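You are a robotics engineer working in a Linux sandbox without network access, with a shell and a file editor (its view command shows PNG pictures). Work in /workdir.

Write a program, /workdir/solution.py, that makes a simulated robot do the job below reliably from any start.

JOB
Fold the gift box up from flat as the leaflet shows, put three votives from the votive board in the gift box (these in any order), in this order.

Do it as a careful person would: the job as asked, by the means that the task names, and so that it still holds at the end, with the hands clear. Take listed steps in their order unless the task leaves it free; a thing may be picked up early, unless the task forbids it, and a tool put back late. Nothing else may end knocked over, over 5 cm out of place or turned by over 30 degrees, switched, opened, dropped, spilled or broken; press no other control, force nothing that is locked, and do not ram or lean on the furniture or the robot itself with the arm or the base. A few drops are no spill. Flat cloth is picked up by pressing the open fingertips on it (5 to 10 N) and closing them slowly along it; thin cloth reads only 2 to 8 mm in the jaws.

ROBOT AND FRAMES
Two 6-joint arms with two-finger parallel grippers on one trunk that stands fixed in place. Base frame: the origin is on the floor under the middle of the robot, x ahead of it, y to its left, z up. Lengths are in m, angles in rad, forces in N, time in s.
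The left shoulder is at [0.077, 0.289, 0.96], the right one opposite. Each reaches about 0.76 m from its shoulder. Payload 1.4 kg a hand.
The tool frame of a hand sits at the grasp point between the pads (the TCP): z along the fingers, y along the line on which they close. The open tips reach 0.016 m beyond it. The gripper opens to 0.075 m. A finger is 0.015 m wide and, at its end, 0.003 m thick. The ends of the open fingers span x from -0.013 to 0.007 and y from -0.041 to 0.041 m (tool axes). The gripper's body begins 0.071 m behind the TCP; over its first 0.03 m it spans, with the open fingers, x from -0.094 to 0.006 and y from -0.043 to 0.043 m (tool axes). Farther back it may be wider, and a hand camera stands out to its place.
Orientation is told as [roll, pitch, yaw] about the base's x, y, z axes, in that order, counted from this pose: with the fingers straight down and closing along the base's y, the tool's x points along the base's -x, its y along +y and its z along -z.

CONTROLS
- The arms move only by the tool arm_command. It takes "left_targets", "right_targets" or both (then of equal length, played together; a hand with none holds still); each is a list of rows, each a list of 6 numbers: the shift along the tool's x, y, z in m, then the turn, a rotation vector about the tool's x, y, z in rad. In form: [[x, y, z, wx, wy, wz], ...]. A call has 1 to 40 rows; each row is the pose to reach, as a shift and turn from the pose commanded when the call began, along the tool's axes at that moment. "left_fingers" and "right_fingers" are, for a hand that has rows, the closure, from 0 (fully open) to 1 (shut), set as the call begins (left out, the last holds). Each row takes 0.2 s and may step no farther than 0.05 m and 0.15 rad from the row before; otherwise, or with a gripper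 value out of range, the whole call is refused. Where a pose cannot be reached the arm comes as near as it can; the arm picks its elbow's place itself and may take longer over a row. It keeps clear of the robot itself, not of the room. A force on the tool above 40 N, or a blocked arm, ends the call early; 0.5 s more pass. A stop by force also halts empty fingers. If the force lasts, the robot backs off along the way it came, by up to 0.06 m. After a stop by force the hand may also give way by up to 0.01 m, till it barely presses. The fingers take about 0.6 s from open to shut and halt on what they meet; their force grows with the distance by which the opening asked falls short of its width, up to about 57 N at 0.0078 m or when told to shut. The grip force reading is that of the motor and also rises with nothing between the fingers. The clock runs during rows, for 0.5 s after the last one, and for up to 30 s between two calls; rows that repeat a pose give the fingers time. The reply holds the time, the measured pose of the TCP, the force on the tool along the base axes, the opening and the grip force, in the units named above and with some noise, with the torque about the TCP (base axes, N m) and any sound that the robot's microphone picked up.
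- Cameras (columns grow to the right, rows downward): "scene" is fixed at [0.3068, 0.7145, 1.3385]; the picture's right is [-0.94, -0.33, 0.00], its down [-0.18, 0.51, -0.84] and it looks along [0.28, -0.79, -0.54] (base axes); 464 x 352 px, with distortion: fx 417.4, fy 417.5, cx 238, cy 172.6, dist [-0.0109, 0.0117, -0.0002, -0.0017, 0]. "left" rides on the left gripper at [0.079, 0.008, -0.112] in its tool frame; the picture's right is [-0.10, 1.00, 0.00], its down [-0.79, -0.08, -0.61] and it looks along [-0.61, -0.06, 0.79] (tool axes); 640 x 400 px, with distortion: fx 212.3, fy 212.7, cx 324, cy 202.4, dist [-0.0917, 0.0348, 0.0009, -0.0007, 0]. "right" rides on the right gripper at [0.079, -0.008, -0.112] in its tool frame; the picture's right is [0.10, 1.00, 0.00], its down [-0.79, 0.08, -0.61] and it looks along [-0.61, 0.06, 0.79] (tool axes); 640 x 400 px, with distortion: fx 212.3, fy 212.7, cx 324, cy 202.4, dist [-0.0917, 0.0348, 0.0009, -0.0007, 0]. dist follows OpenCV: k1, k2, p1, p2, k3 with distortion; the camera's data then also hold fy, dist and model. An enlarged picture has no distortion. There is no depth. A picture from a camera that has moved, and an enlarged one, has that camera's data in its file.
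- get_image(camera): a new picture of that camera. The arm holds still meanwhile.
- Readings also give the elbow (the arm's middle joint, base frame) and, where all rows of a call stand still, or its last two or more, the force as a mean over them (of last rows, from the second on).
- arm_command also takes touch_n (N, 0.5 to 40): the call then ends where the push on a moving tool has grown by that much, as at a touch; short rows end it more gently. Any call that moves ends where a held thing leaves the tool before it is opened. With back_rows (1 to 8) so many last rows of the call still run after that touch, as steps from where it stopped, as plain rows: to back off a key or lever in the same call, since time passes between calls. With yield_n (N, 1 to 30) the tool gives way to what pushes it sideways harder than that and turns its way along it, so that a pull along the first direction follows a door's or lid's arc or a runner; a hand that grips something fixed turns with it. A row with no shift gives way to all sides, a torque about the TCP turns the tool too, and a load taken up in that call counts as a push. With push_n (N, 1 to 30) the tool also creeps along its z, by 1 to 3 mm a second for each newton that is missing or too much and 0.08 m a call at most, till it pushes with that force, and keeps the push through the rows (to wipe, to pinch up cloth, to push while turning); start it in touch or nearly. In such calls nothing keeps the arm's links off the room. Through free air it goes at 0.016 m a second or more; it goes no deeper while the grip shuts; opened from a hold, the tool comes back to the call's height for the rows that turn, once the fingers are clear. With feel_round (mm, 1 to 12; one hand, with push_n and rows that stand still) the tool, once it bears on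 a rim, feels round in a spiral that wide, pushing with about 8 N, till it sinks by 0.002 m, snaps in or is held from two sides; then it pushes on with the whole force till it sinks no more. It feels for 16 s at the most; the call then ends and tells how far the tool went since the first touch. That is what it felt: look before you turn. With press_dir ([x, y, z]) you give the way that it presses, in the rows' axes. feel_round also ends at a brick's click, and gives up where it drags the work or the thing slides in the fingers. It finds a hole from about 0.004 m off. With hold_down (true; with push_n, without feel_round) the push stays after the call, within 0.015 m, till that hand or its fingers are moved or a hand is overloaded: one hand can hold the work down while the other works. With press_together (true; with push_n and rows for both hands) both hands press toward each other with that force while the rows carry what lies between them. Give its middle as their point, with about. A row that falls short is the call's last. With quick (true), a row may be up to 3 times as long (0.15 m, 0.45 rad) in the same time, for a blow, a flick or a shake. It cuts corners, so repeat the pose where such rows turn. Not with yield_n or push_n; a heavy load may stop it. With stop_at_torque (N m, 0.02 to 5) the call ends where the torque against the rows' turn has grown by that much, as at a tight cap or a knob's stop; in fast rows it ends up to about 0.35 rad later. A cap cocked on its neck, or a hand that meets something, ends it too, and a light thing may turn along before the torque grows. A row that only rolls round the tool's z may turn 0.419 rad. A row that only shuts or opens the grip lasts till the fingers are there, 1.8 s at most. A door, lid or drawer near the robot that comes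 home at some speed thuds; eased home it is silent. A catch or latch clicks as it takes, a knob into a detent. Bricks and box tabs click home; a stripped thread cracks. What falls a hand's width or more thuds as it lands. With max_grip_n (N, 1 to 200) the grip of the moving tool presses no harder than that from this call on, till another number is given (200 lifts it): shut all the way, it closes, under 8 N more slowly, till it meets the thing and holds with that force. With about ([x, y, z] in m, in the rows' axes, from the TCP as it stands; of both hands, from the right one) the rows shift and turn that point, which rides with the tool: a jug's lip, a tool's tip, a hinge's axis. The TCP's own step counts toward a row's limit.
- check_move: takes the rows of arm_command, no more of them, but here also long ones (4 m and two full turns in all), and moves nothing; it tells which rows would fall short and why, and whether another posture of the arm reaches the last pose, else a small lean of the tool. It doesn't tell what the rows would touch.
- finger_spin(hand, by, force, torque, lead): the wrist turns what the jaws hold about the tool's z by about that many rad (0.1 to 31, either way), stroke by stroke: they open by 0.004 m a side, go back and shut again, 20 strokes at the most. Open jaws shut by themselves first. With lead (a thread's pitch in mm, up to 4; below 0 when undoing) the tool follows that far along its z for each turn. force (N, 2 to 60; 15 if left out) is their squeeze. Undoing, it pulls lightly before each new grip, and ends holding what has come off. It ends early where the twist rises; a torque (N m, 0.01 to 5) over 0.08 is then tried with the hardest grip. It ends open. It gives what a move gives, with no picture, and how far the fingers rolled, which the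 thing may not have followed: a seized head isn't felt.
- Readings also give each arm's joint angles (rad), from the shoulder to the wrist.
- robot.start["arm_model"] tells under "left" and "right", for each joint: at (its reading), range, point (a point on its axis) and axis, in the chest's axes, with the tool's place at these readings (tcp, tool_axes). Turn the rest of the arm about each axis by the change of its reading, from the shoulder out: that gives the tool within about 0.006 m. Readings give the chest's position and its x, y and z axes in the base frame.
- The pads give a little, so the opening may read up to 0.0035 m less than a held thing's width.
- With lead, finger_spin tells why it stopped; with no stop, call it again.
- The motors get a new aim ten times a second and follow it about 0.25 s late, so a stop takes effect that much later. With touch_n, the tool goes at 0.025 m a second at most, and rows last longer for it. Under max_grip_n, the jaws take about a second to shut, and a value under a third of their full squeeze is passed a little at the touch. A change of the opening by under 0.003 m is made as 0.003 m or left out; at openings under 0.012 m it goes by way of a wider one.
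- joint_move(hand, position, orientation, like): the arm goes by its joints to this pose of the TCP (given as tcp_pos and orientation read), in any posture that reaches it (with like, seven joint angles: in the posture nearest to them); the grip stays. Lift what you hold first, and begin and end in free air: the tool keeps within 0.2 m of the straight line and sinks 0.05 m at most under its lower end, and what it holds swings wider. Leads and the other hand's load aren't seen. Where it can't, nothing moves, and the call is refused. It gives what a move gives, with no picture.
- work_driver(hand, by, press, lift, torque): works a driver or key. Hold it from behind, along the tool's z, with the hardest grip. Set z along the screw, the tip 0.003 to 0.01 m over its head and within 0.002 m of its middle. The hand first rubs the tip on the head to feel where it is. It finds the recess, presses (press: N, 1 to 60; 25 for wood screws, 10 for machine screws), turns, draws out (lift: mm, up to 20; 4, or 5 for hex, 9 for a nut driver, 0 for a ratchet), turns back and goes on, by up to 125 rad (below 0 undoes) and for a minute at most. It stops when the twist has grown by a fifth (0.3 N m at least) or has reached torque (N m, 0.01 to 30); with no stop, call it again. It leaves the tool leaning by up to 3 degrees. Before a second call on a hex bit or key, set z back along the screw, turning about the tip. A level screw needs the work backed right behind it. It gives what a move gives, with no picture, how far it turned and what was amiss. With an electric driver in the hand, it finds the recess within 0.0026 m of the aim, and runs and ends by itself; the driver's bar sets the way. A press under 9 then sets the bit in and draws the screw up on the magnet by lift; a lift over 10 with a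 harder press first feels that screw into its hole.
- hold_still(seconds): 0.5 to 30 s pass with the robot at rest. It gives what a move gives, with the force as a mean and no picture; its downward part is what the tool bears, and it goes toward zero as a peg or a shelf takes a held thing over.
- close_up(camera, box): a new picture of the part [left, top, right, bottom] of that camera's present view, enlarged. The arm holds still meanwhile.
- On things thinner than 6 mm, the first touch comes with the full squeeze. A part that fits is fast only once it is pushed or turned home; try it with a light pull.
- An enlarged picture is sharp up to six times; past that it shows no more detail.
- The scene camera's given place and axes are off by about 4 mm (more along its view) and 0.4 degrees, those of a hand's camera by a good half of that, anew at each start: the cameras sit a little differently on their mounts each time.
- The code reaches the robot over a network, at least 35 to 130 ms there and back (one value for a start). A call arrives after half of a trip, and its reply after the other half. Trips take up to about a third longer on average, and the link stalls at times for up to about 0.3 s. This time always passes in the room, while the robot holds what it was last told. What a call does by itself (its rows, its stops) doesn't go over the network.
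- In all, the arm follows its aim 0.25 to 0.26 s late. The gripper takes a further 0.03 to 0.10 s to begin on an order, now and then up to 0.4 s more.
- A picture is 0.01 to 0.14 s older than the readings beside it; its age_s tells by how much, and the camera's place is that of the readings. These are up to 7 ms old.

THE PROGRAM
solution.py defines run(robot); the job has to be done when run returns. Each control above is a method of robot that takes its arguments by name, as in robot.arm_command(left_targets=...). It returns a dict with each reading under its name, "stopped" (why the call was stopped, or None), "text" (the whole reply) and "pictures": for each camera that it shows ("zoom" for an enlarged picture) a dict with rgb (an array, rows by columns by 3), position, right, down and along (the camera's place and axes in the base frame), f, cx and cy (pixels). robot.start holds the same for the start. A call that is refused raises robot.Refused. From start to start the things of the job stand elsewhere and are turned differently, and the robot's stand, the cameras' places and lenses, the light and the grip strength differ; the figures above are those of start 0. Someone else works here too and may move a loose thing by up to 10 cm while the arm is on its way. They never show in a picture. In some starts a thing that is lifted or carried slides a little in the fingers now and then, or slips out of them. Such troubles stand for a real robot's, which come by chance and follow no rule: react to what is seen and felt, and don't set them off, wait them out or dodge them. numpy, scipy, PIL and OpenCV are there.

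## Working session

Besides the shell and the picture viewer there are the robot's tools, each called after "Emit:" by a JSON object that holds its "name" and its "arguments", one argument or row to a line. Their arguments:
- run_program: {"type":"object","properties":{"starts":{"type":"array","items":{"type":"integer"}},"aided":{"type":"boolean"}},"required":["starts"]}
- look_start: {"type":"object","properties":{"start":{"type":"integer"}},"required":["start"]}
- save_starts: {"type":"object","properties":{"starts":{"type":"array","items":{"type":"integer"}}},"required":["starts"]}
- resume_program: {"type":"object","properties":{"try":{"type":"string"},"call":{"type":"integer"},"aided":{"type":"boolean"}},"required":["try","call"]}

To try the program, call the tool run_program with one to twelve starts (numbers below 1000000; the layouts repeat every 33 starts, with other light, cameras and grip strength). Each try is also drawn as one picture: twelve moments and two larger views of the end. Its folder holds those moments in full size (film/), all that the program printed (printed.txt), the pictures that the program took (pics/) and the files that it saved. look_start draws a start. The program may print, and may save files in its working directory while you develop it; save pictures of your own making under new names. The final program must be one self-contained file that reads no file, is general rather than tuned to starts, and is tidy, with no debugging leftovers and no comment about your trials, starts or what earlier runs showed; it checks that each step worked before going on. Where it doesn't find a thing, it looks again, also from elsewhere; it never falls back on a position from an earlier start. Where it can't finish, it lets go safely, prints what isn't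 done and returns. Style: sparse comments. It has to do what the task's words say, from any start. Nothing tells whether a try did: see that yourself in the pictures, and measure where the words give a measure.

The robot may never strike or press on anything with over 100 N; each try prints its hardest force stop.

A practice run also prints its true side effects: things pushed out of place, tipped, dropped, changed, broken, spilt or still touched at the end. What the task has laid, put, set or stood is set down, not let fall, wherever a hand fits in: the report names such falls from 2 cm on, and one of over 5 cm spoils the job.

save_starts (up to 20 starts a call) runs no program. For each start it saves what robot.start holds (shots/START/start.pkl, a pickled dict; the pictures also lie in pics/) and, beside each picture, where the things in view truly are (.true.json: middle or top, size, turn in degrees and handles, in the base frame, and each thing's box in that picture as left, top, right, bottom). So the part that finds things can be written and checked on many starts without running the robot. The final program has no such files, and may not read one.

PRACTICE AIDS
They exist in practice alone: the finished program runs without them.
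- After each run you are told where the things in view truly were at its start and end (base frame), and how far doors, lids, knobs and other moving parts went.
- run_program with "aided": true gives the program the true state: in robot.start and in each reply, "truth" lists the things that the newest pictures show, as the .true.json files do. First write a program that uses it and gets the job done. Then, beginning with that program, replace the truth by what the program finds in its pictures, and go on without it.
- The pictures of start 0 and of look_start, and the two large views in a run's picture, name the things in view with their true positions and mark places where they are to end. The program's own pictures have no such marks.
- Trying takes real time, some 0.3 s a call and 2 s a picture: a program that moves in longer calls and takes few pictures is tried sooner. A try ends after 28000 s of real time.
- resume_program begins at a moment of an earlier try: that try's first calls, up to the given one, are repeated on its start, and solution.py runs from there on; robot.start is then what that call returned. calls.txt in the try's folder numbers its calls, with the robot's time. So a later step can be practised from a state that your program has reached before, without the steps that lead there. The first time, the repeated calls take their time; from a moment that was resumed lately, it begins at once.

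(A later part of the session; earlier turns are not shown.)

```bash
cd /workdir; wc -l src/*.py; cat src/base.py
```

```text
  245 src/arm.py
  120 src/base.py
  309 src/box.py
   84 src/dev.py
   20 src/e1.py
  239 src/job.py
  208 src/job1.py
  139 src/job2.py
  191 src/job3.py
  107 src/job4.py
   11 src/main.py
 1673 total
import numpy as np
import cv2
from scipy.spatial.transform import Rotation as Rot

DOWN = np.diag([-1.0, 1.0, -1.0])
SIDES = ("left", "right")


def unit(v):
    v = np.asarray(v, float)
    return v / np.linalg.norm(v)


def pose(R=np.eye(3), p=(0, 0, 0)):
    T = np.eye(4)
    T[:3, :3] = R
    T[:3, 3] = p
    return T


def inv(T):
    return pose(T[:3, :3].T, -T[:3, :3].T @ T[:3, 3])


def rot(v):
    return cv2.Rodrigues(np.asarray(v, float).reshape(3, 1))[0]


def rotvec(R):
    return Rot.from_matrix(R).as_rotvec()


def apply(T, pts):
    return np.asarray(pts, float) @ T[:3, :3].T + T[:3, 3]


def rpy(r, p, y):
    return Rot.from_euler("xyz", [r, p, y]).as_matrix() @ DOWN


def between(A, B, s):
    R = A[:3, :3] @ rot(s * rotvec(A[:3, :3].T @ B[:3, :3]))
    return pose(R, A[:3, 3] + s * (B[:3, 3] - A[:3, 3]))


class Cam:
    def __init__(self, pic):
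        self.rgb = np.ascontiguousarray(pic["rgb"])
        R = np.array([pic["right"], pic["down"], pic["along"]], float).T
        u, _, vt = np.linalg.svd(R)
        self.T = pose(u @ vt, pic["position"])
        self.f = np.array([pic["f"], pic.get("fy", pic["f"])])
        self.c = np.array([pic["cx"], pic["cy"]])
        self.dist = np.array(pic.get("dist", np.zeros(5)), float)
        self.h, self.w = self.rgb.shape[:2]

    def pixels(self, q):
        z = np.maximum(q[..., 2], 1e-4)
        x, y = q[..., 0] / z, q[..., 1] / z
        k1, k2, p1, p2, k3 = self.dist
        r2 = np.minimum(x * x + y * y, 6.0)
        g = 1 + r2 * (k1 + r2 * (k2 + r2 * k3))
        xd = x * g + 2 * p1 * x * y + p2 * (r2 + 2 * x * x)
        yd = y * g + p1 * (r2 + 2 * y * y) + 2 * p2 * x * y
        return np.stack([xd, yd], -1) * self.f + self.c

    def project(self, pts, T=None):
        return self.pixels(apply(inv(self.T if T is None else T), pts))

    def rays(self, px):
        K = np.array([[self.f[0], 0, self.c[0]], [0, self.f[1], self.c[1]], [0, 0, 1]])
        px = np.asarray(px, float).reshape(-1, 1, 2)
        stop = (cv2.TERM_CRITERIA_COUNT, 30, 0)
        n = cv2.undistortPointsIter(px, K, self.dist, None, None, stop).reshape(-1, 2)
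        return np.c_[n, np.ones(len(n))]

    def on_level(self, px, z, T=None):
        T = self.T if T is None else T
        d = self.rays(px) @ T[:3, :3].T
        return T[:3, 3] + d * ((z - T[2, 3]) / d[:, 2])[:, None]


class Chain:
    """Forward and inverse kinematics of one arm from the given joint model."""

    def __init__(self, model, chest):
        keep = [i for i, a in enumerate(model["axis"]) if np.linalg.norm(a) > 0.5]
        self.keep = keep
        self.at = np.array(model["at"])[keep]
        self.range = np.array(model["range"])[keep]
        self.axis = np.array([unit(model["axis"][i]) for i in keep])
        self.point = np.array(model["point"])[keep] + chest
        u, _, vt = np.linalg.svd(np.array(model["tool_axes"]).T)
        self.tool = pose(u @ vt, np.array(model["tcp"]) + chest)

    def forward(self, q):
        T = np.eye(4)
        axes, points = [], []
        for a, p, d in zip(self.axis, self.point, q - self.at):
            axes.append(T[:3, :3] @ a)
            points.append(apply(T, p))
            R = rot(a * d)
            T = T @ pose(R, p - R @ p)
        return T @ self.tool, np.array(axes), np.array(points)

    def solve(self, goal, q, margin=0.03, weight=0.05):
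        """Nearest joints to q for the pose, and the miss; at a limit the turn gives way first."""
        low, high = self.range[:, 0] + margin, self.range[:, 1] - margin
        q = np.clip(q, low, high)
        for _ in range(40):
            T, axes, points = self.forward(q)
            e = np.r_[goal[:3, 3] - T[:3, 3], weight * rotvec(goal[:3, :3] @ T[:3, :3].T)]
            J = np.c_[np.cross(axes, T[:3, 3] - points), weight * axes].T
            for _ in range(2):
                dq = np.linalg.solve(J.T @ J + (1e-6 + 0.02 * e @ e + 0.002 * np.linalg.norm(e)) * np.eye(6), J.T @ e)
                J = J * ~((q <= low) & (dq < 0) | (q >= high) & (dq > 0))
            if np.linalg.norm(e) < 2e-5 or np.abs(dq).max() < 1e-4:
                break
            q = np.clip(q + dq / max(1, np.abs(dq).max() / 0.4), low, high)
        return q, np.linalg.norm(e)
```

```bash
cd /workdir; cat src/box.py
```

```text
HALF = 0.0014
VOTIVE_RADIUS, VOTIVE_HEIGHT, BOARD_HEIGHT = 0.023, 0.046, 0.006


def blank():
    """The panels as {name: (parent, hinge point, hinge axis, outline)}, drawn flat in the box frame."""
    def strip(u0, v0, u1, v1):
        return [(u0, -v0), (u1, -v1), (u1, v1), (u0, v0)]

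    parts = {"base": (None, (0, 0), (1, 0), strip(-103.1, 56.5, 103.1, 56.5))}
    ear = np.array([(99.8, 59.5), (151.7, 59.5), (151.7, 92), (128, 106.2), (99.8, 107.4)])
    for s in (-1, 1):
        parts["wall", s] = ("base", (0, s * 56.5), (s, 0), np.add(strip(-99.8, 26.45, 99.8, 26.45), (0, s * 82.95)))
        for e in (-1, 1):
            parts["ear", s, e] = (("wall", s), (e * 99.8, 0), (0, -e), ear * (e, s))
    for e in (-1, 1):
        parts["outer", e] = ("base", (e * 103.1, 0), (0, -e), strip(e * 103.1, 57.9, e * 156.2, 57.9))
        parts["top", e] = (("outer", e), (e * 156.2, 0), (0, -e), strip(e * 156.2, 54.2, e * 163.1, 54.2))
        parts["inner", e] = (("top", e), (e * 163.1, 0), (0, -e), strip(e * 163.1, 54.2, e * 212.8, 51))
    return {k: (parent, np.r_[np.divide(at, 1000), HALF], np.r_[axis, 0.0],
                np.c_[np.divide(outline, 1000), np.full(len(outline), HALF)])
            for k, (parent, at, axis, outline) in parts.items()}


PANELS = blank()
NAMES = list(PANELS)
CREASE = {k: 3 + i for i, k in enumerate(NAMES) if i}
PLACE = [0, 1, 3]
OFFSET = {"left": slice(16, 22), "right": slice(28, 34)}
MOUNT = {"left": slice(22, 28), "right": slice(34, 40)}
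PLAY = slice(40, 46)
APEXES = np.array([(0.005, -0.0395, 0.016), (0.005, 0.0395, 0.016)])


def rim_points(step=0.005):
    """Points along all panel edges: panel index, place, direction, outward normal."""
    rows = []
    for i, (name, (_, _, _, outline)) in enumerate(PANELS.items()):
        for a, b in zip(outline, np.roll(outline, -1, 0)):
            length, d = np.linalg.norm(b - a), unit(b - a)
            n = np.cross(d, (0, 0, 1))
            n *= np.sign(n @ (a - outline.mean(0)))
            for s in np.linspace(0.004, length - 0.004, int(length / step) - 1) if length > 0.012 else []:
                p = a + d * s
                if abs(p[0]) < 0.21 or not 0.017 < abs(p[1]) < 0.043:
                    rows.append(np.r_[i, p, d, n])
    rows = np.array(rows)
    return rows[:, 0].astype(int), rows[:, 1:4], rows[:, 4:7], rows[:, 7:]


RIM = rim_points()
PRISMS = [np.vstack([o + (0, 0, HALF), o - (0, 0, HALF)]) for _, _, _, o in PANELS.values()]
CARRIES = np.eye(len(NAMES), dtype=bool)
for _i, _name in enumerate(NAMES[1:], 1):
    CARRIES[:, _i] |= CARRIES[:, NAMES.index(PANELS[_name][0])]


def box_frame(x):
    return pose(rot((0, 0, x[3])), x[:3])


def panel_frames(x):
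    frames = {"base": box_frame(x)}
    for name in NAMES[1:]:
        parent, at, axis, _ = PANELS[name]
        R = rot(axis * x[CREASE[name]])
        frames[name] = frames[parent] @ pose(R, at - R @ at)
    return np.array(list(frames.values()))


def sample(img, px):
    px = px.astype(np.float32)
    return cv2.remap(img, px[..., 0], px[..., 1], cv2.INTER_LINEAR, borderMode=cv2.BORDER_REPLICATE)


class View:
    """A hand camera's picture, with the joints at which it was taken."""
    SIZE, FOCAL, MIDDLE = (500, 760), 210.0, np.array([380.0, 250.0])

    def __init__(self, cam, arm):
        self.cam, self.arm, self.q = cam, arm, arm.q.copy()
        a = cv2.GaussianBlur(cam.rgb.astype(np.float32), (0, 0), 0.7)
        self.light = a.mean(2)
        self.tint = 0.6 * a[..., 1] + 0.4 * a[..., 2] - a[..., 0]
        self.teal = (self.tint > 0.3 * a[..., 1] + 4) & (a[..., 1] > 0.75 * a[..., 2])
        self.purple = (np.minimum(a[..., 0], a[..., 2]) - a[..., 1]) / (a[..., 1] + 15)
        bright = self.light > 0.42 * np.percentile(self.light, 85)
        bright &= cv2.dilate((self.purple > 0.12).astype(np.uint8), np.ones((7, 7))) == 0
        vote = np.where(self.teal, 1.0, -1.0 * bright).astype(np.float32)
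        grid = (np.dstack(np.mgrid[:self.SIZE[0], :self.SIZE[1]][::-1]) - self.MIDDLE) / self.FOCAL
        px = cam.pixels(np.dstack([grid, np.ones(self.SIZE)])).astype(np.float32)
        self.vote = cv2.remap(vote, px[..., 0], px[..., 1], cv2.INTER_LINEAR)

    def place(self, x):
        side = self.arm.side
        T, axes, points = self.arm.chain.forward(self.q + x[OFFSET[side]] + x[PLAY])
        m = x[MOUNT[side]]
        return T @ self.arm.camera @ pose(rot(m[3:]), m[:3]), axes, points

    def fingertips(self):
        """Pixels of the open fingers' tips."""
        green, found = self.cam.rgb[..., 1].astype(np.float32), []
        grid = np.dstack(np.mgrid[-10:16:0.25, -12:12:0.25][::-1])
        for px in self.cam.pixels(apply(inv(self.arm.camera), APEXES)):
            patch = sample(green, px + grid)
            dark = patch < (np.percentile(patch[-12:], 15) + np.percentile(patch[:12], 30)) / 2
            labels = cv2.connectedComponents(dark.astype(np.uint8))[1]
            finger = labels == np.bincount(labels[-1], dark[-1]).argmax()
            top = finger.any(1).argmax()
            found.append(px + (grid[top:top + 4][finger[top:top + 4]][:, 0].mean(), grid[top, 0, 1]))
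        return np.array(found)

    def plain(self, q):
        return np.clip(q[..., :2] / np.maximum(q[..., 2:], 0.005) * self.FOCAL + self.MIDDLE, -2e4, 2e4)

    def draw(self, frames):
        mask = np.zeros(self.SIZE, np.uint8)
        for T, prism in zip(frames, PRISMS):
            hull = cv2.convexHull(np.round(self.plain(apply(T, prism)) * 8).astype(np.int32))
            cv2.fillConvexPoly(mask, hull, 1, shift=3)
        return mask

    def overlap(self, x, to_camera):
        mask = self.draw(to_camera @ panel_frames(x))
        return cv2.mean(self.vote, mask)[0] * cv2.countNonZero(mask)

    def stray(self, x):
        """The share of the model's silhouette that shows something bright other than card."""
        votes = self.vote[self.draw(inv(self.place(x)[0]) @ panel_frames(x)) > 0]
        return (votes < -0.5).sum() / max((np.abs(votes) > 0.5).sum(), 1)

    def votives(self, x, top):
        """Middles of the purple discs at the height top."""
        C, cam = self.place(x)[0], self.cam

        def purple(xy):
            q = apply(inv(C), np.dstack([xy, np.full(xy.shape[:2], top)]))
            px = cam.pixels(q)
            seen = (np.abs(q[..., :2]) < 1.9 * q[..., 2:]).all(2) & (px > 0).all(2) & (px < (cam.w - 1, cam.h - 1)).all(2)
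            return sample(self.purple, px) * seen

        grid = np.dstack(np.mgrid[0.15:0.9:0.002, -0.55:0.6:0.002])
        disc = cv2.getStructuringElement(cv2.MORPH_ELLIPSE, (21, 21)).astype(np.float32)
        left = grid[cv2.filter2D((purple(grid) > 0.12).astype(np.float32), -1, disc / disc.sum()) > 0.9]
        found = []
        while len(left):
            p = left[np.linalg.norm(left - C[:2, 3], axis=1).argmax()]
            away = unit(p - C[:2, 3])
            angles = np.arctan2(away[1], away[0]) + np.linspace(-1.5, 1.5, 25)
            rays, radii = np.c_[np.cos(angles), np.sin(angles)], np.arange(0.008, 0.038, 0.0005)
            for _ in range(3):
                profile = purple(p + rays[:, None] * radii[:, None])
                beyond = profile < 0.45 * np.median(profile[:, :8])
                miss = radii[beyond.argmax(1)] - VOTIVE_RADIUS
                weight = beyond.any(1) / (1 + (miss / 0.004) ** 2)
                p = p + np.linalg.lstsq(rays * weight[:, None], miss * weight, rcond=None)[0]
            flank = np.linalg.norm(p - C[:2, 3]) * VOTIVE_HEIGHT / (C[2, 3] - top + VOTIVE_HEIGHT)
            behind = np.clip((p - left) @ away, 0, max(flank - 0.025, 0))
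            left = left[np.linalg.norm(left - p + behind[:, None] * away, axis=1) > 0.036]
            found.append(p)
        return found

    def edges(self, x, reach):
        """Where the box's outline shows within reach pixels of the model's: panel, flat point, normal, pixel."""
        frames = inv(self.place(x)[0]) @ panel_frames(x)
        panel, p, d, n = RIM
        R, cam = frames[panel, :3, :3], self.cam
        q = np.einsum("nij,nj->ni", R, p) + frames[panel, :3, 3]
        across = np.cross(q, np.einsum("nij,nj->ni", R, d))
        across *= np.sign(np.einsum("ni,nij,nj->n", across, R, n))[:, None] / np.linalg.norm(across, axis=1)[:, None]
        face = np.sign((across * R[:, :, 2]).sum(1))[:, None] * HALF
        p, q = p + face * (0, 0, 1), q + face * R[:, :, 2]
        beyond = np.round(self.plain(q + across * q[:, 2:] * 2.5 / self.FOCAL)).astype(int)
        beyond = np.clip(beyond, 0, np.array(self.SIZE[::-1]) - 1)
        px = cam.pixels(q)
        keep = (self.draw(frames)[beyond[:, 1], beyond[:, 0]] == 0) & (q[:, 2] > 0.04)
        keep &= (np.abs(q[:, :2]) < 1.9 * q[:, 2:]).all(1) & (px > 4).all(1) & (px < (cam.w - 5, cam.h - 5)).all(1)
        if not keep.any():
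            return panel[keep], p[keep], px[keep], px[keep]
        along = cam.pixels(q + np.einsum("nij,nj->ni", R, d) * 5e-4) - px
        normal = along[:, ::-1] * (1, -1) / (np.linalg.norm(along, axis=1)[:, None] + 1e-9)
        normal *= np.sign((normal * (cam.pixels(q + across * 5e-4) - px)).sum(1))[:, None]
        panel, p, px, normal = panel[keep], p[keep], px[keep], normal[keep]
        s = np.arange(-reach - 4, reach + 4.01, 0.5)
        line = px[:, None] + s[None, :, None] * normal[:, None]
        tint, light = sample(self.tint, line), sample(self.light, line)
        drop = tint[:, :-4] - tint[:, 4:]
        i, k = np.arange(len(px)), drop[:, 6:-6].argmax(1) + 6
        a, b, c = drop[i, k - 1], drop[i, k], drop[i, k + 1]
        hit = px + normal * (s[k + 2] + 0.5 * np.clip(0.5 * (a - c) / np.minimum(a - 2 * b + c, -1e-6), -1, 1))[:, None]
        inside, outside = tint[i, k - 6], tint[i, k + 10]
        ok = (b > 8) & (inside > 12) & (outside < 0.15 * inside) & (light[i, k + 10] > 1.1 * light[i, k - 6] + 8)
        ok &= (hit > 4).all(1) & (hit < (cam.w - 5, cam.h - 5)).all(1)
        return panel[ok], p[ok], normal[ok], hit[ok]

    def misfit(self, x, panel, p, normal, hit):
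        """Pixel distances of the matched edge points and their derivatives by the state."""
        C, axes, points = self.place(x)
        frames = panel_frames(x)
        w = np.einsum("nij,nj->ni", frames[panel, :3, :3], p) + frames[panel, :3, 3]
        q = apply(inv(C), w)
        px = self.cam.pixels(q)
        slope = np.stack([((self.cam.pixels(q + e) - px) * normal).sum(1) for e in np.eye(3) * 1e-5], 1) / 1e-5
        g = slope @ C[:3, :3].T
        turn = lambda axis, at: (np.cross(axis, w - at) * g).sum(1)
        J = np.zeros((len(w), len(x)))
        J[:, :3], J[:, 3] = g, turn((0, 0, 1), x[:3])
        for i, name in enumerate(NAMES[1:], 1):
            _, at, axis, _ = PANELS[name]
            J[:, CREASE[name]] = turn(frames[i, :3, :3] @ axis, apply(frames[i], at)) * CARRIES[i, panel]
        side = self.arm.side
        J[:, OFFSET[side]] = J[:, PLAY] = -np.stack([turn(a, at) for a, at in zip(axes, points)], 1)
        J[:, MOUNT[side]] = -np.c_[slope, np.cross(q, slope)]
        return ((px - hit) * normal).sum(1), J


class Belief:
    """Gaussian estimate of the box's place and creases and of both arms' joint offsets and camera mounts."""

    def __init__(self):
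        arm = np.r_[np.full(6, 0.03), 0.002, 0.002, 0.003, np.full(3, 0.005)]
        self.x = np.zeros(46)
        self.cov = np.diag(np.r_[0.1, 0.1, 0.01, 1.0, np.full(12, 0.003), arm, arm, np.full(6, 0.003)] ** 2)

    @property
    def frame(self):
        return box_frame(self.x)

    def angle(self, *name):
        return np.degrees(self.x[CREASE[name]])

    def forget(self, index, sigma):
        index = np.arange(len(self.x))[index]
        self.cov[index, :] = self.cov[:, index] = 0
        self.cov[index, index] = np.square(sigma)

    def expect(self, name, degrees, spread):
        self.x[CREASE[name]] = np.radians(degrees)
        self.forget([CREASE[name]], np.radians(spread))

    def swap_ends(self):
        """Names the panels as they lie after half a turn."""
        order = np.arange(len(self.x))
        for name, i in CREASE.items():
            order[i] = CREASE[name[:1] + tuple(-k for k in name[1:])]
        self.x, self.cov = self.x[order], self.cov[np.ix_(order, order)]
        self.x[3] += np.pi

    def sight_fingers(self, views):
        """Ties a camera's mount to its hand by where the fingertips show."""
        view = views[0]
        seen, index = np.median([v.fingertips() for v in views], 0).ravel(), MOUNT[view.arm.side]

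        def expected(m):
            return view.cam.pixels(apply(inv(view.arm.camera @ pose(rot(m[3:]), m[:3])), APEXES)).ravel()

        miss, J = seen - expected(self.x[index]), np.zeros((4, len(self.x)))
        J[:, index] = np.array([expected(self.x[index] + d) - expected(self.x[index]) for d in np.eye(6) * 1e-5]).T / 1e-5
        if np.abs(miss).max() < 11:
            gain = self.cov @ J.T @ np.linalg.inv(J @ self.cov @ J.T + 0.2 * np.eye(4))
            self.x, self.cov = self.x + gain @ miss, self.cov - gain @ J @ self.cov

    def climb(self, view, x, index, steps, rounds=4):
        """Pattern search for the state whose silhouette covers the most teal."""
        to_camera = inv(view.place(x)[0])
        best, steps = view.overlap(x, to_camera), np.array(steps, float)
        for _ in range(rounds):
            for _ in range(12):
                before = best
                for i, step in zip(index, steps):
                    for sign in (1, -1):
                        y = x.copy()
                        y[i] += sign * step
                        score = view.overlap(y, to_camera)
                        if score > best + 2:
                            x, best = y, score
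                            break
                if best == before:
                    break
            steps /= 2
        return x, best

    def refine(self, view, x, reaches):
        """Edge fit from x. Returns the state, its covariance and the number of edge points that agree."""
        info = np.linalg.inv(self.cov)
        H, r = info, np.zeros(0)
        for reach in reaches:
            match = view.edges(x, reach)
            if len(match[0]) < 12:
                return x, self.cov, 0
            scale = max(0.6, reach / 6)
            for _ in range(3):
                r, J = view.misfit(x, *match)
                weight = 1 / (1 + (r / scale) ** 2) / (2 * scale) ** 2
                H = info + J.T @ (J * weight[:, None])
                x = x - np.linalg.solve(H, info @ (x - self.x) + J.T @ (weight * r))
        return x, np.linalg.inv(H), int((np.abs(r) < 1).sum())

    def fit(self, view):
        """The best edge fit from several guesses at what is in doubt."""
        sigma = np.sqrt(np.diag(self.cov))
        loose = [i for i in PLACE + list(CREASE.values()) if sigma[i] > (0.008 if i < 2 else 0.1)]
        doubts = [i for i in PLACE[:2] if sigma[i] > 0.04] + [i for i in [max(CREASE.values(), key=sigma.item)] if sigma[i] > 0.15]
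        starts = [self.x] + [self.x + k * sigma[i] * np.eye(len(sigma))[i] for i in doubts for k in (-1.3, 1.3)]
        reaches = (24, 14, 8, 4, 3) if sigma[OFFSET[view.arm.side]].min() > 0.015 else (10, 6, 4, 3)
        starts = [self.climb(view, x, loose, sigma[loose].clip(0, 0.2))[0] for x in starts]
        return max((self.refine(view, x, reaches) for x in starts), key=lambda f: f[2])
```

```bash
cd /workdir; cat src/arm.py
```

```text
class Trouble(Exception):
    pass


FRICTION = np.radians([0.27, 0.9, 0.68, 0.7, 0.8, 0.65])
STIFFNESS = np.array([80.0, 80.0, 80.0, 10.0, 10.0, 10.0])
MOST_SHIFT, MOST_TURN = 0.132, 0.45
TIP = np.array([0.0, 0.0, 0.016])
WIDE = 75.0
UP = np.array([0.0, 0.0, 1.0])


class Arm:
    """One arm. Poses are those of the fingertips' middle, corrected for the joints' offsets."""

    def __init__(self, side, start):
        self.side = side
        self.chain = Chain(start["arm_model"][side], np.array(start["chest position"]))
        self.offset = np.zeros(6)
        self.note(start)
        self.rest()
        self.way = np.zeros(6)
        self.camera = inv(self.read) @ Cam(start["pictures"][side]).T

    def note(self, r):
        s = self.side
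        self.read = pose(rpy(*r[s + "_orientation"]), r[s + "_tcp_pos"])
        self.q = self.chain.solve(self.read, np.array(r[s + "_joint angles"])[self.chain.keep], -0.1)[0]
        self.force = np.array(r[s + "_wrist_force"])
        self.opening = r[s + "_opening"] * 1000

    def rest(self):
        self.sent, self.aim, self.goal = self.read.copy(), self.q.copy(), self.q.copy()
        self.seated = False

    def tip_at(self, q):
        return self.chain.forward(q + self.offset)[0] @ pose(p=TIP)

    @property
    def tip(self):
        return self.tip_at(self.q)

    def joints_for(self, T, q=None):
        """Joints for a fingertip pose, sought from q or from an easy posture; None where it is out of reach."""
        if q is None:
            d = T[:3, 3] - self.chain.point[0]
            q = np.array([-np.arctan2(d[1], d[0]), 0.6, 1.6, 1.0, np.pi / 2, 0])
        q, miss = self.chain.solve(T @ pose(p=-TIP), q + self.offset, 0.06)
        return q - self.offset if miss < 0.001 else None

    def ease(self, *poses):
        """The least bend of the elbow over the poses; 0 if one is out of reach."""
        q, least = None, np.pi
        for T in poses:
            q = self.joints_for(T, q)
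            if q is None:
                return 0.0
            least = min(least, q[2])
        return least

    def eased(self, T, bend=0.75):
        """T, leaned away from the shoulder just enough to be reached with a bent elbow."""
        axis = np.cross(unit((T[:3, 3] - self.chain.point[0]) * (1, 1, 0)), UP)
        leaned = [pose(rot(axis * a) @ T[:3, :3], T[:3, 3]) for a in np.radians(np.arange(0, 45, 3))]
        return next((T for T in leaned if self.ease(T) > bend), leaned[-1])

    def give(self, q, force):
        """How far the joints yield to the force, and which share of that the arm takes without stopping."""
        T, axes, points = self.chain.forward(q + self.offset)
        at = TIP + (force[3:] if len(force) > 3 else 0)
        give = np.cross(axes, apply(T, at) - points) @ force[:3] / STIFFNESS
        lead = give + FRICTION * self.way
        shift, turn = np.linalg.norm(lead @ np.cross(axes, T[:3, 3] - points)), np.linalg.norm(lead @ axes)
        return give, min(MOST_SHIFT / (shift + 1e-6), MOST_TURN / (turn + 1e-6))

    def strength(self, T, force):
        q = self.joints_for(T)
        return 0.0 if q is None or q[2] < 0.5 else self.give(q, force)[1]

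    def lead(self, q, force):
        """How far the aim has to lie beyond q to overcome friction and exert the force."""
        give, share = self.give(q, force)
        return give * min(share, 1) + FRICTION * self.way

    def follow(self, track, force):
        aims, mark = [], self.goal
        for q in track:
            moved = np.abs(q - mark) > 0.002
            self.way, mark = np.where(moved, np.sign(q - mark), self.way), np.where(moved, q, mark)
            aims.append(q + self.lead(q, force))
        self.goal = track[-1]
        return aims

    def plan(self, path, force, step, turn):
        """Joint aims for rows through the poses of path; force is what the tip is to exert."""
        A, track = self.tip_at(self.goal), [self.goal]
        for B in path:
            n = int(np.ceil(max(np.linalg.norm(B[:3, 3] - A[:3, 3]) / step,
                                np.linalg.norm(rotvec(A[:3, :3].T @ B[:3, :3])) / turn, 1e-6)))
            for i in range(n):
                track.append(self.joints_for(between(A, B, (i + 1) / n), track[-1]))
                if track[-1] is None:
                    raise Trouble(f"a place is out of the {self.side} arm's reach")
            A = B
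        return self.follow(track[1:], force)

    def flight(self, T):
        """Joint aims for a low arc through free air."""
        end = self.joints_for(T)
        if end is None:
            raise Trouble(f"a place is out of the {self.side} arm's reach")
        start, track = self.tip_at(self.goal)[:3, 3], []
        way = T[:3, 3] - start
        rise = min(0.2 * np.linalg.norm(way[:2]), 0.04)
        for s in np.linspace(0, 1, int(np.abs((end - self.goal) * (3, 3, 3, 1, 1, 1)).max() / 0.14) + 2)[1:]:
            q = self.goal + s * (end - self.goal)
            straight = self.joints_for(pose(self.tip_at(q)[:3, :3], start + s * way + UP * rise * np.sin(np.pi * s)), q)
            track.append(q if straight is None else straight)
        return self.follow(track, np.zeros(3))


class Rig:
    def __init__(self, robot):
        self.robot = robot
        self.arms = {s: Arm(s, robot.start) for s in SIDES}
        self.box = Belief()
        self.clicks = 0
        self.note(robot.start)

    def note(self, r):
        if "left_tcp_pos" in r:
            self.last = r
            for a in self.arms.values():
                a.note(r)
        self.clicks += sum(line.count("click") for line in r.get("text", "").splitlines() if line.startswith("heard"))
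        if 'truth' in r: self.truth = r['truth']  #DEV
        return r

    def send(self, aims, hold=0, fingers={}, **options):
        n = max(len(a) for a in aims.values())
        rows = {}
        for s, a in aims.items():
            arm = self.arms[s]
            rows[s] = [arm.sent] + [arm.chain.forward(q)[0] for q in a + a[-1:] * (n - len(a))]
            arm.aim = a[-1]
        fine = {s: [] for s in aims}
        for i in range(n):
            d = [inv(rows[s][i]) @ rows[s][i + 1] for s in aims]
            k = int(max(max(np.linalg.norm(T[:3, 3]) / 0.048, np.linalg.norm(rotvec(T[:3, :3])) / 0.147) for T in d)) + 1
            for s in aims:
                fine[s] += [between(rows[s][i], rows[s][i + 1], (j + 1) / k) for j in range(k)]
        for s in aims:
            fine[s] += fine[s][-1:] * hold
        for k in range(0, len(fine[s]), 40):
            args = dict(options, **{s + "_fingers": float(np.clip(1 - v / WIDE, 0, 1)) for s, v in fingers.items()})
            for s in aims:
                rel = [inv(self.arms[s].sent) @ T for T in fine[s][k:k + 40]]
                args[s + "_targets"] = [np.r_[T[:3, 3], rotvec(T[:3, :3])].tolist() for T in rel]
            r = self.note(self.robot.arm_command(**args))
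            for s in aims:
                self.arms[s].sent = fine[s][k:k + 40][-1]
            for line in r['text'].split('\n'):  #DEV
                if not line.startswith(('left_','right_','time','chest','stops so')) and 'joints allow' not in line: print('  TEXT',line[:300])  #DEV
            if "out of reach" in r["text"]:
                raise Trouble("an arm fell short of its aim")
            if r["stopped"]:
                for arm in self.arms.values():
                    arm.rest()
                break
        return r

    def go(self, paths, force={}, step=0.04, turn=0.12, hold=0, **kw):
        aims = {s: self.arms[s].plan(p if isinstance(p, list) else [p], np.array(force.get(s, (0, 0, 0)), float), step, turn)
                for s, p in paths.items()}
        return self.send(aims, hold, **kw)

    def seat(self, side):
        """In free air: tells the robot the pose that the rows count from, which a stop leaves uncertain."""
        arm, r = self.arms[side], self.last
        arm.rest()
        self.note(self.robot.joint_move(hand=side, position=r[side + "_tcp_pos"], orientation=r[side + "_orientation"],
                                        like=r[side + "_joint angles"]))
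        arm.seated = True

    def fly(self, side, T, **options):
        if not self.arms[side].seated:
            self.seat(side)
        return self.send({side: self.arms[side].flight(T)}, **options)

    def settle(self, side, tol=0.0015, tries=4):
        a = self.arms[side]
        want = a.tip_at(a.goal)
        for _ in range(tries):
            if np.linalg.norm(a.tip[:3, 3] - want[:3, 3]) < tol:
                return True
            e = a.goal - a.q
            move = np.abs(e) > np.radians([0.1, 0.12, 0.12, 0.25, 0.25, 0.5])
            same = np.sign(e) == a.way
            aim = np.where(move, np.where(same, a.aim + 0.8 * e, a.q + 0.8 * e + 0.9 * FRICTION * np.sign(e)), a.aim)
            a.way = np.where(move, np.sign(e), a.way)
            self.send({side: [aim]}, 1)
        return False

    def grip(self, side, newtons, below):
        """Shuts the jaws where they are and waits until they stop."""
        arm = self.arms[side]
        for _ in range(4):
            before = arm.opening
            self.send({side: [arm.aim]}, 4, {side: 0}, max_grip_n=newtons)
            if arm.opening < below or arm.opening > before - 0.5:
                break
        return arm.opening

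    def release(self, side, opening, rise):
        """Eases off, opens the jaws and lifts the hand."""
        arm = self.arms[side]
        self.go({side: arm.tip})
        self.send({side: [arm.aim]}, 2, {side: opening}, max_grip_n=200)
        self.go({side: arm.eased(pose(p=UP * rise) @ arm.tip_at(arm.goal), 0.4)}, step=0.02)

    def view(self, side):
        r = self.note(self.robot.get_image(camera=side))
        return View(Cam(r["pictures"][side]), self.arms[side])

    def look(self, side, view=None):
        """Updates the belief from a picture; tells whether the box was recognised in it."""
        view, box = view or self.view(side), self.box
        box.x[PLAY] = 0
        box.forget(PLAY, 0.003)
        before = box.cov.copy()
        x, cov, count = box.fit(view)
        if count < 30 or view.stray(x) > 0.07:
            dev_look(self, view, x, -count)  #DEV
            box.forget(PLACE, (0.06, 0.06, 0.3))
            x, cov, count = box.fit(view)
        dev_look(self, view, x, count)  #DEV
        if count < 30 or view.stray(x) > 0.07:
            box.cov = before
            return False
        box.x, box.cov = x, cov
        for s, arm in self.arms.items():
            arm.offset = x[OFFSET[s]] + x[PLAY] * (s == side)
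        return True
```

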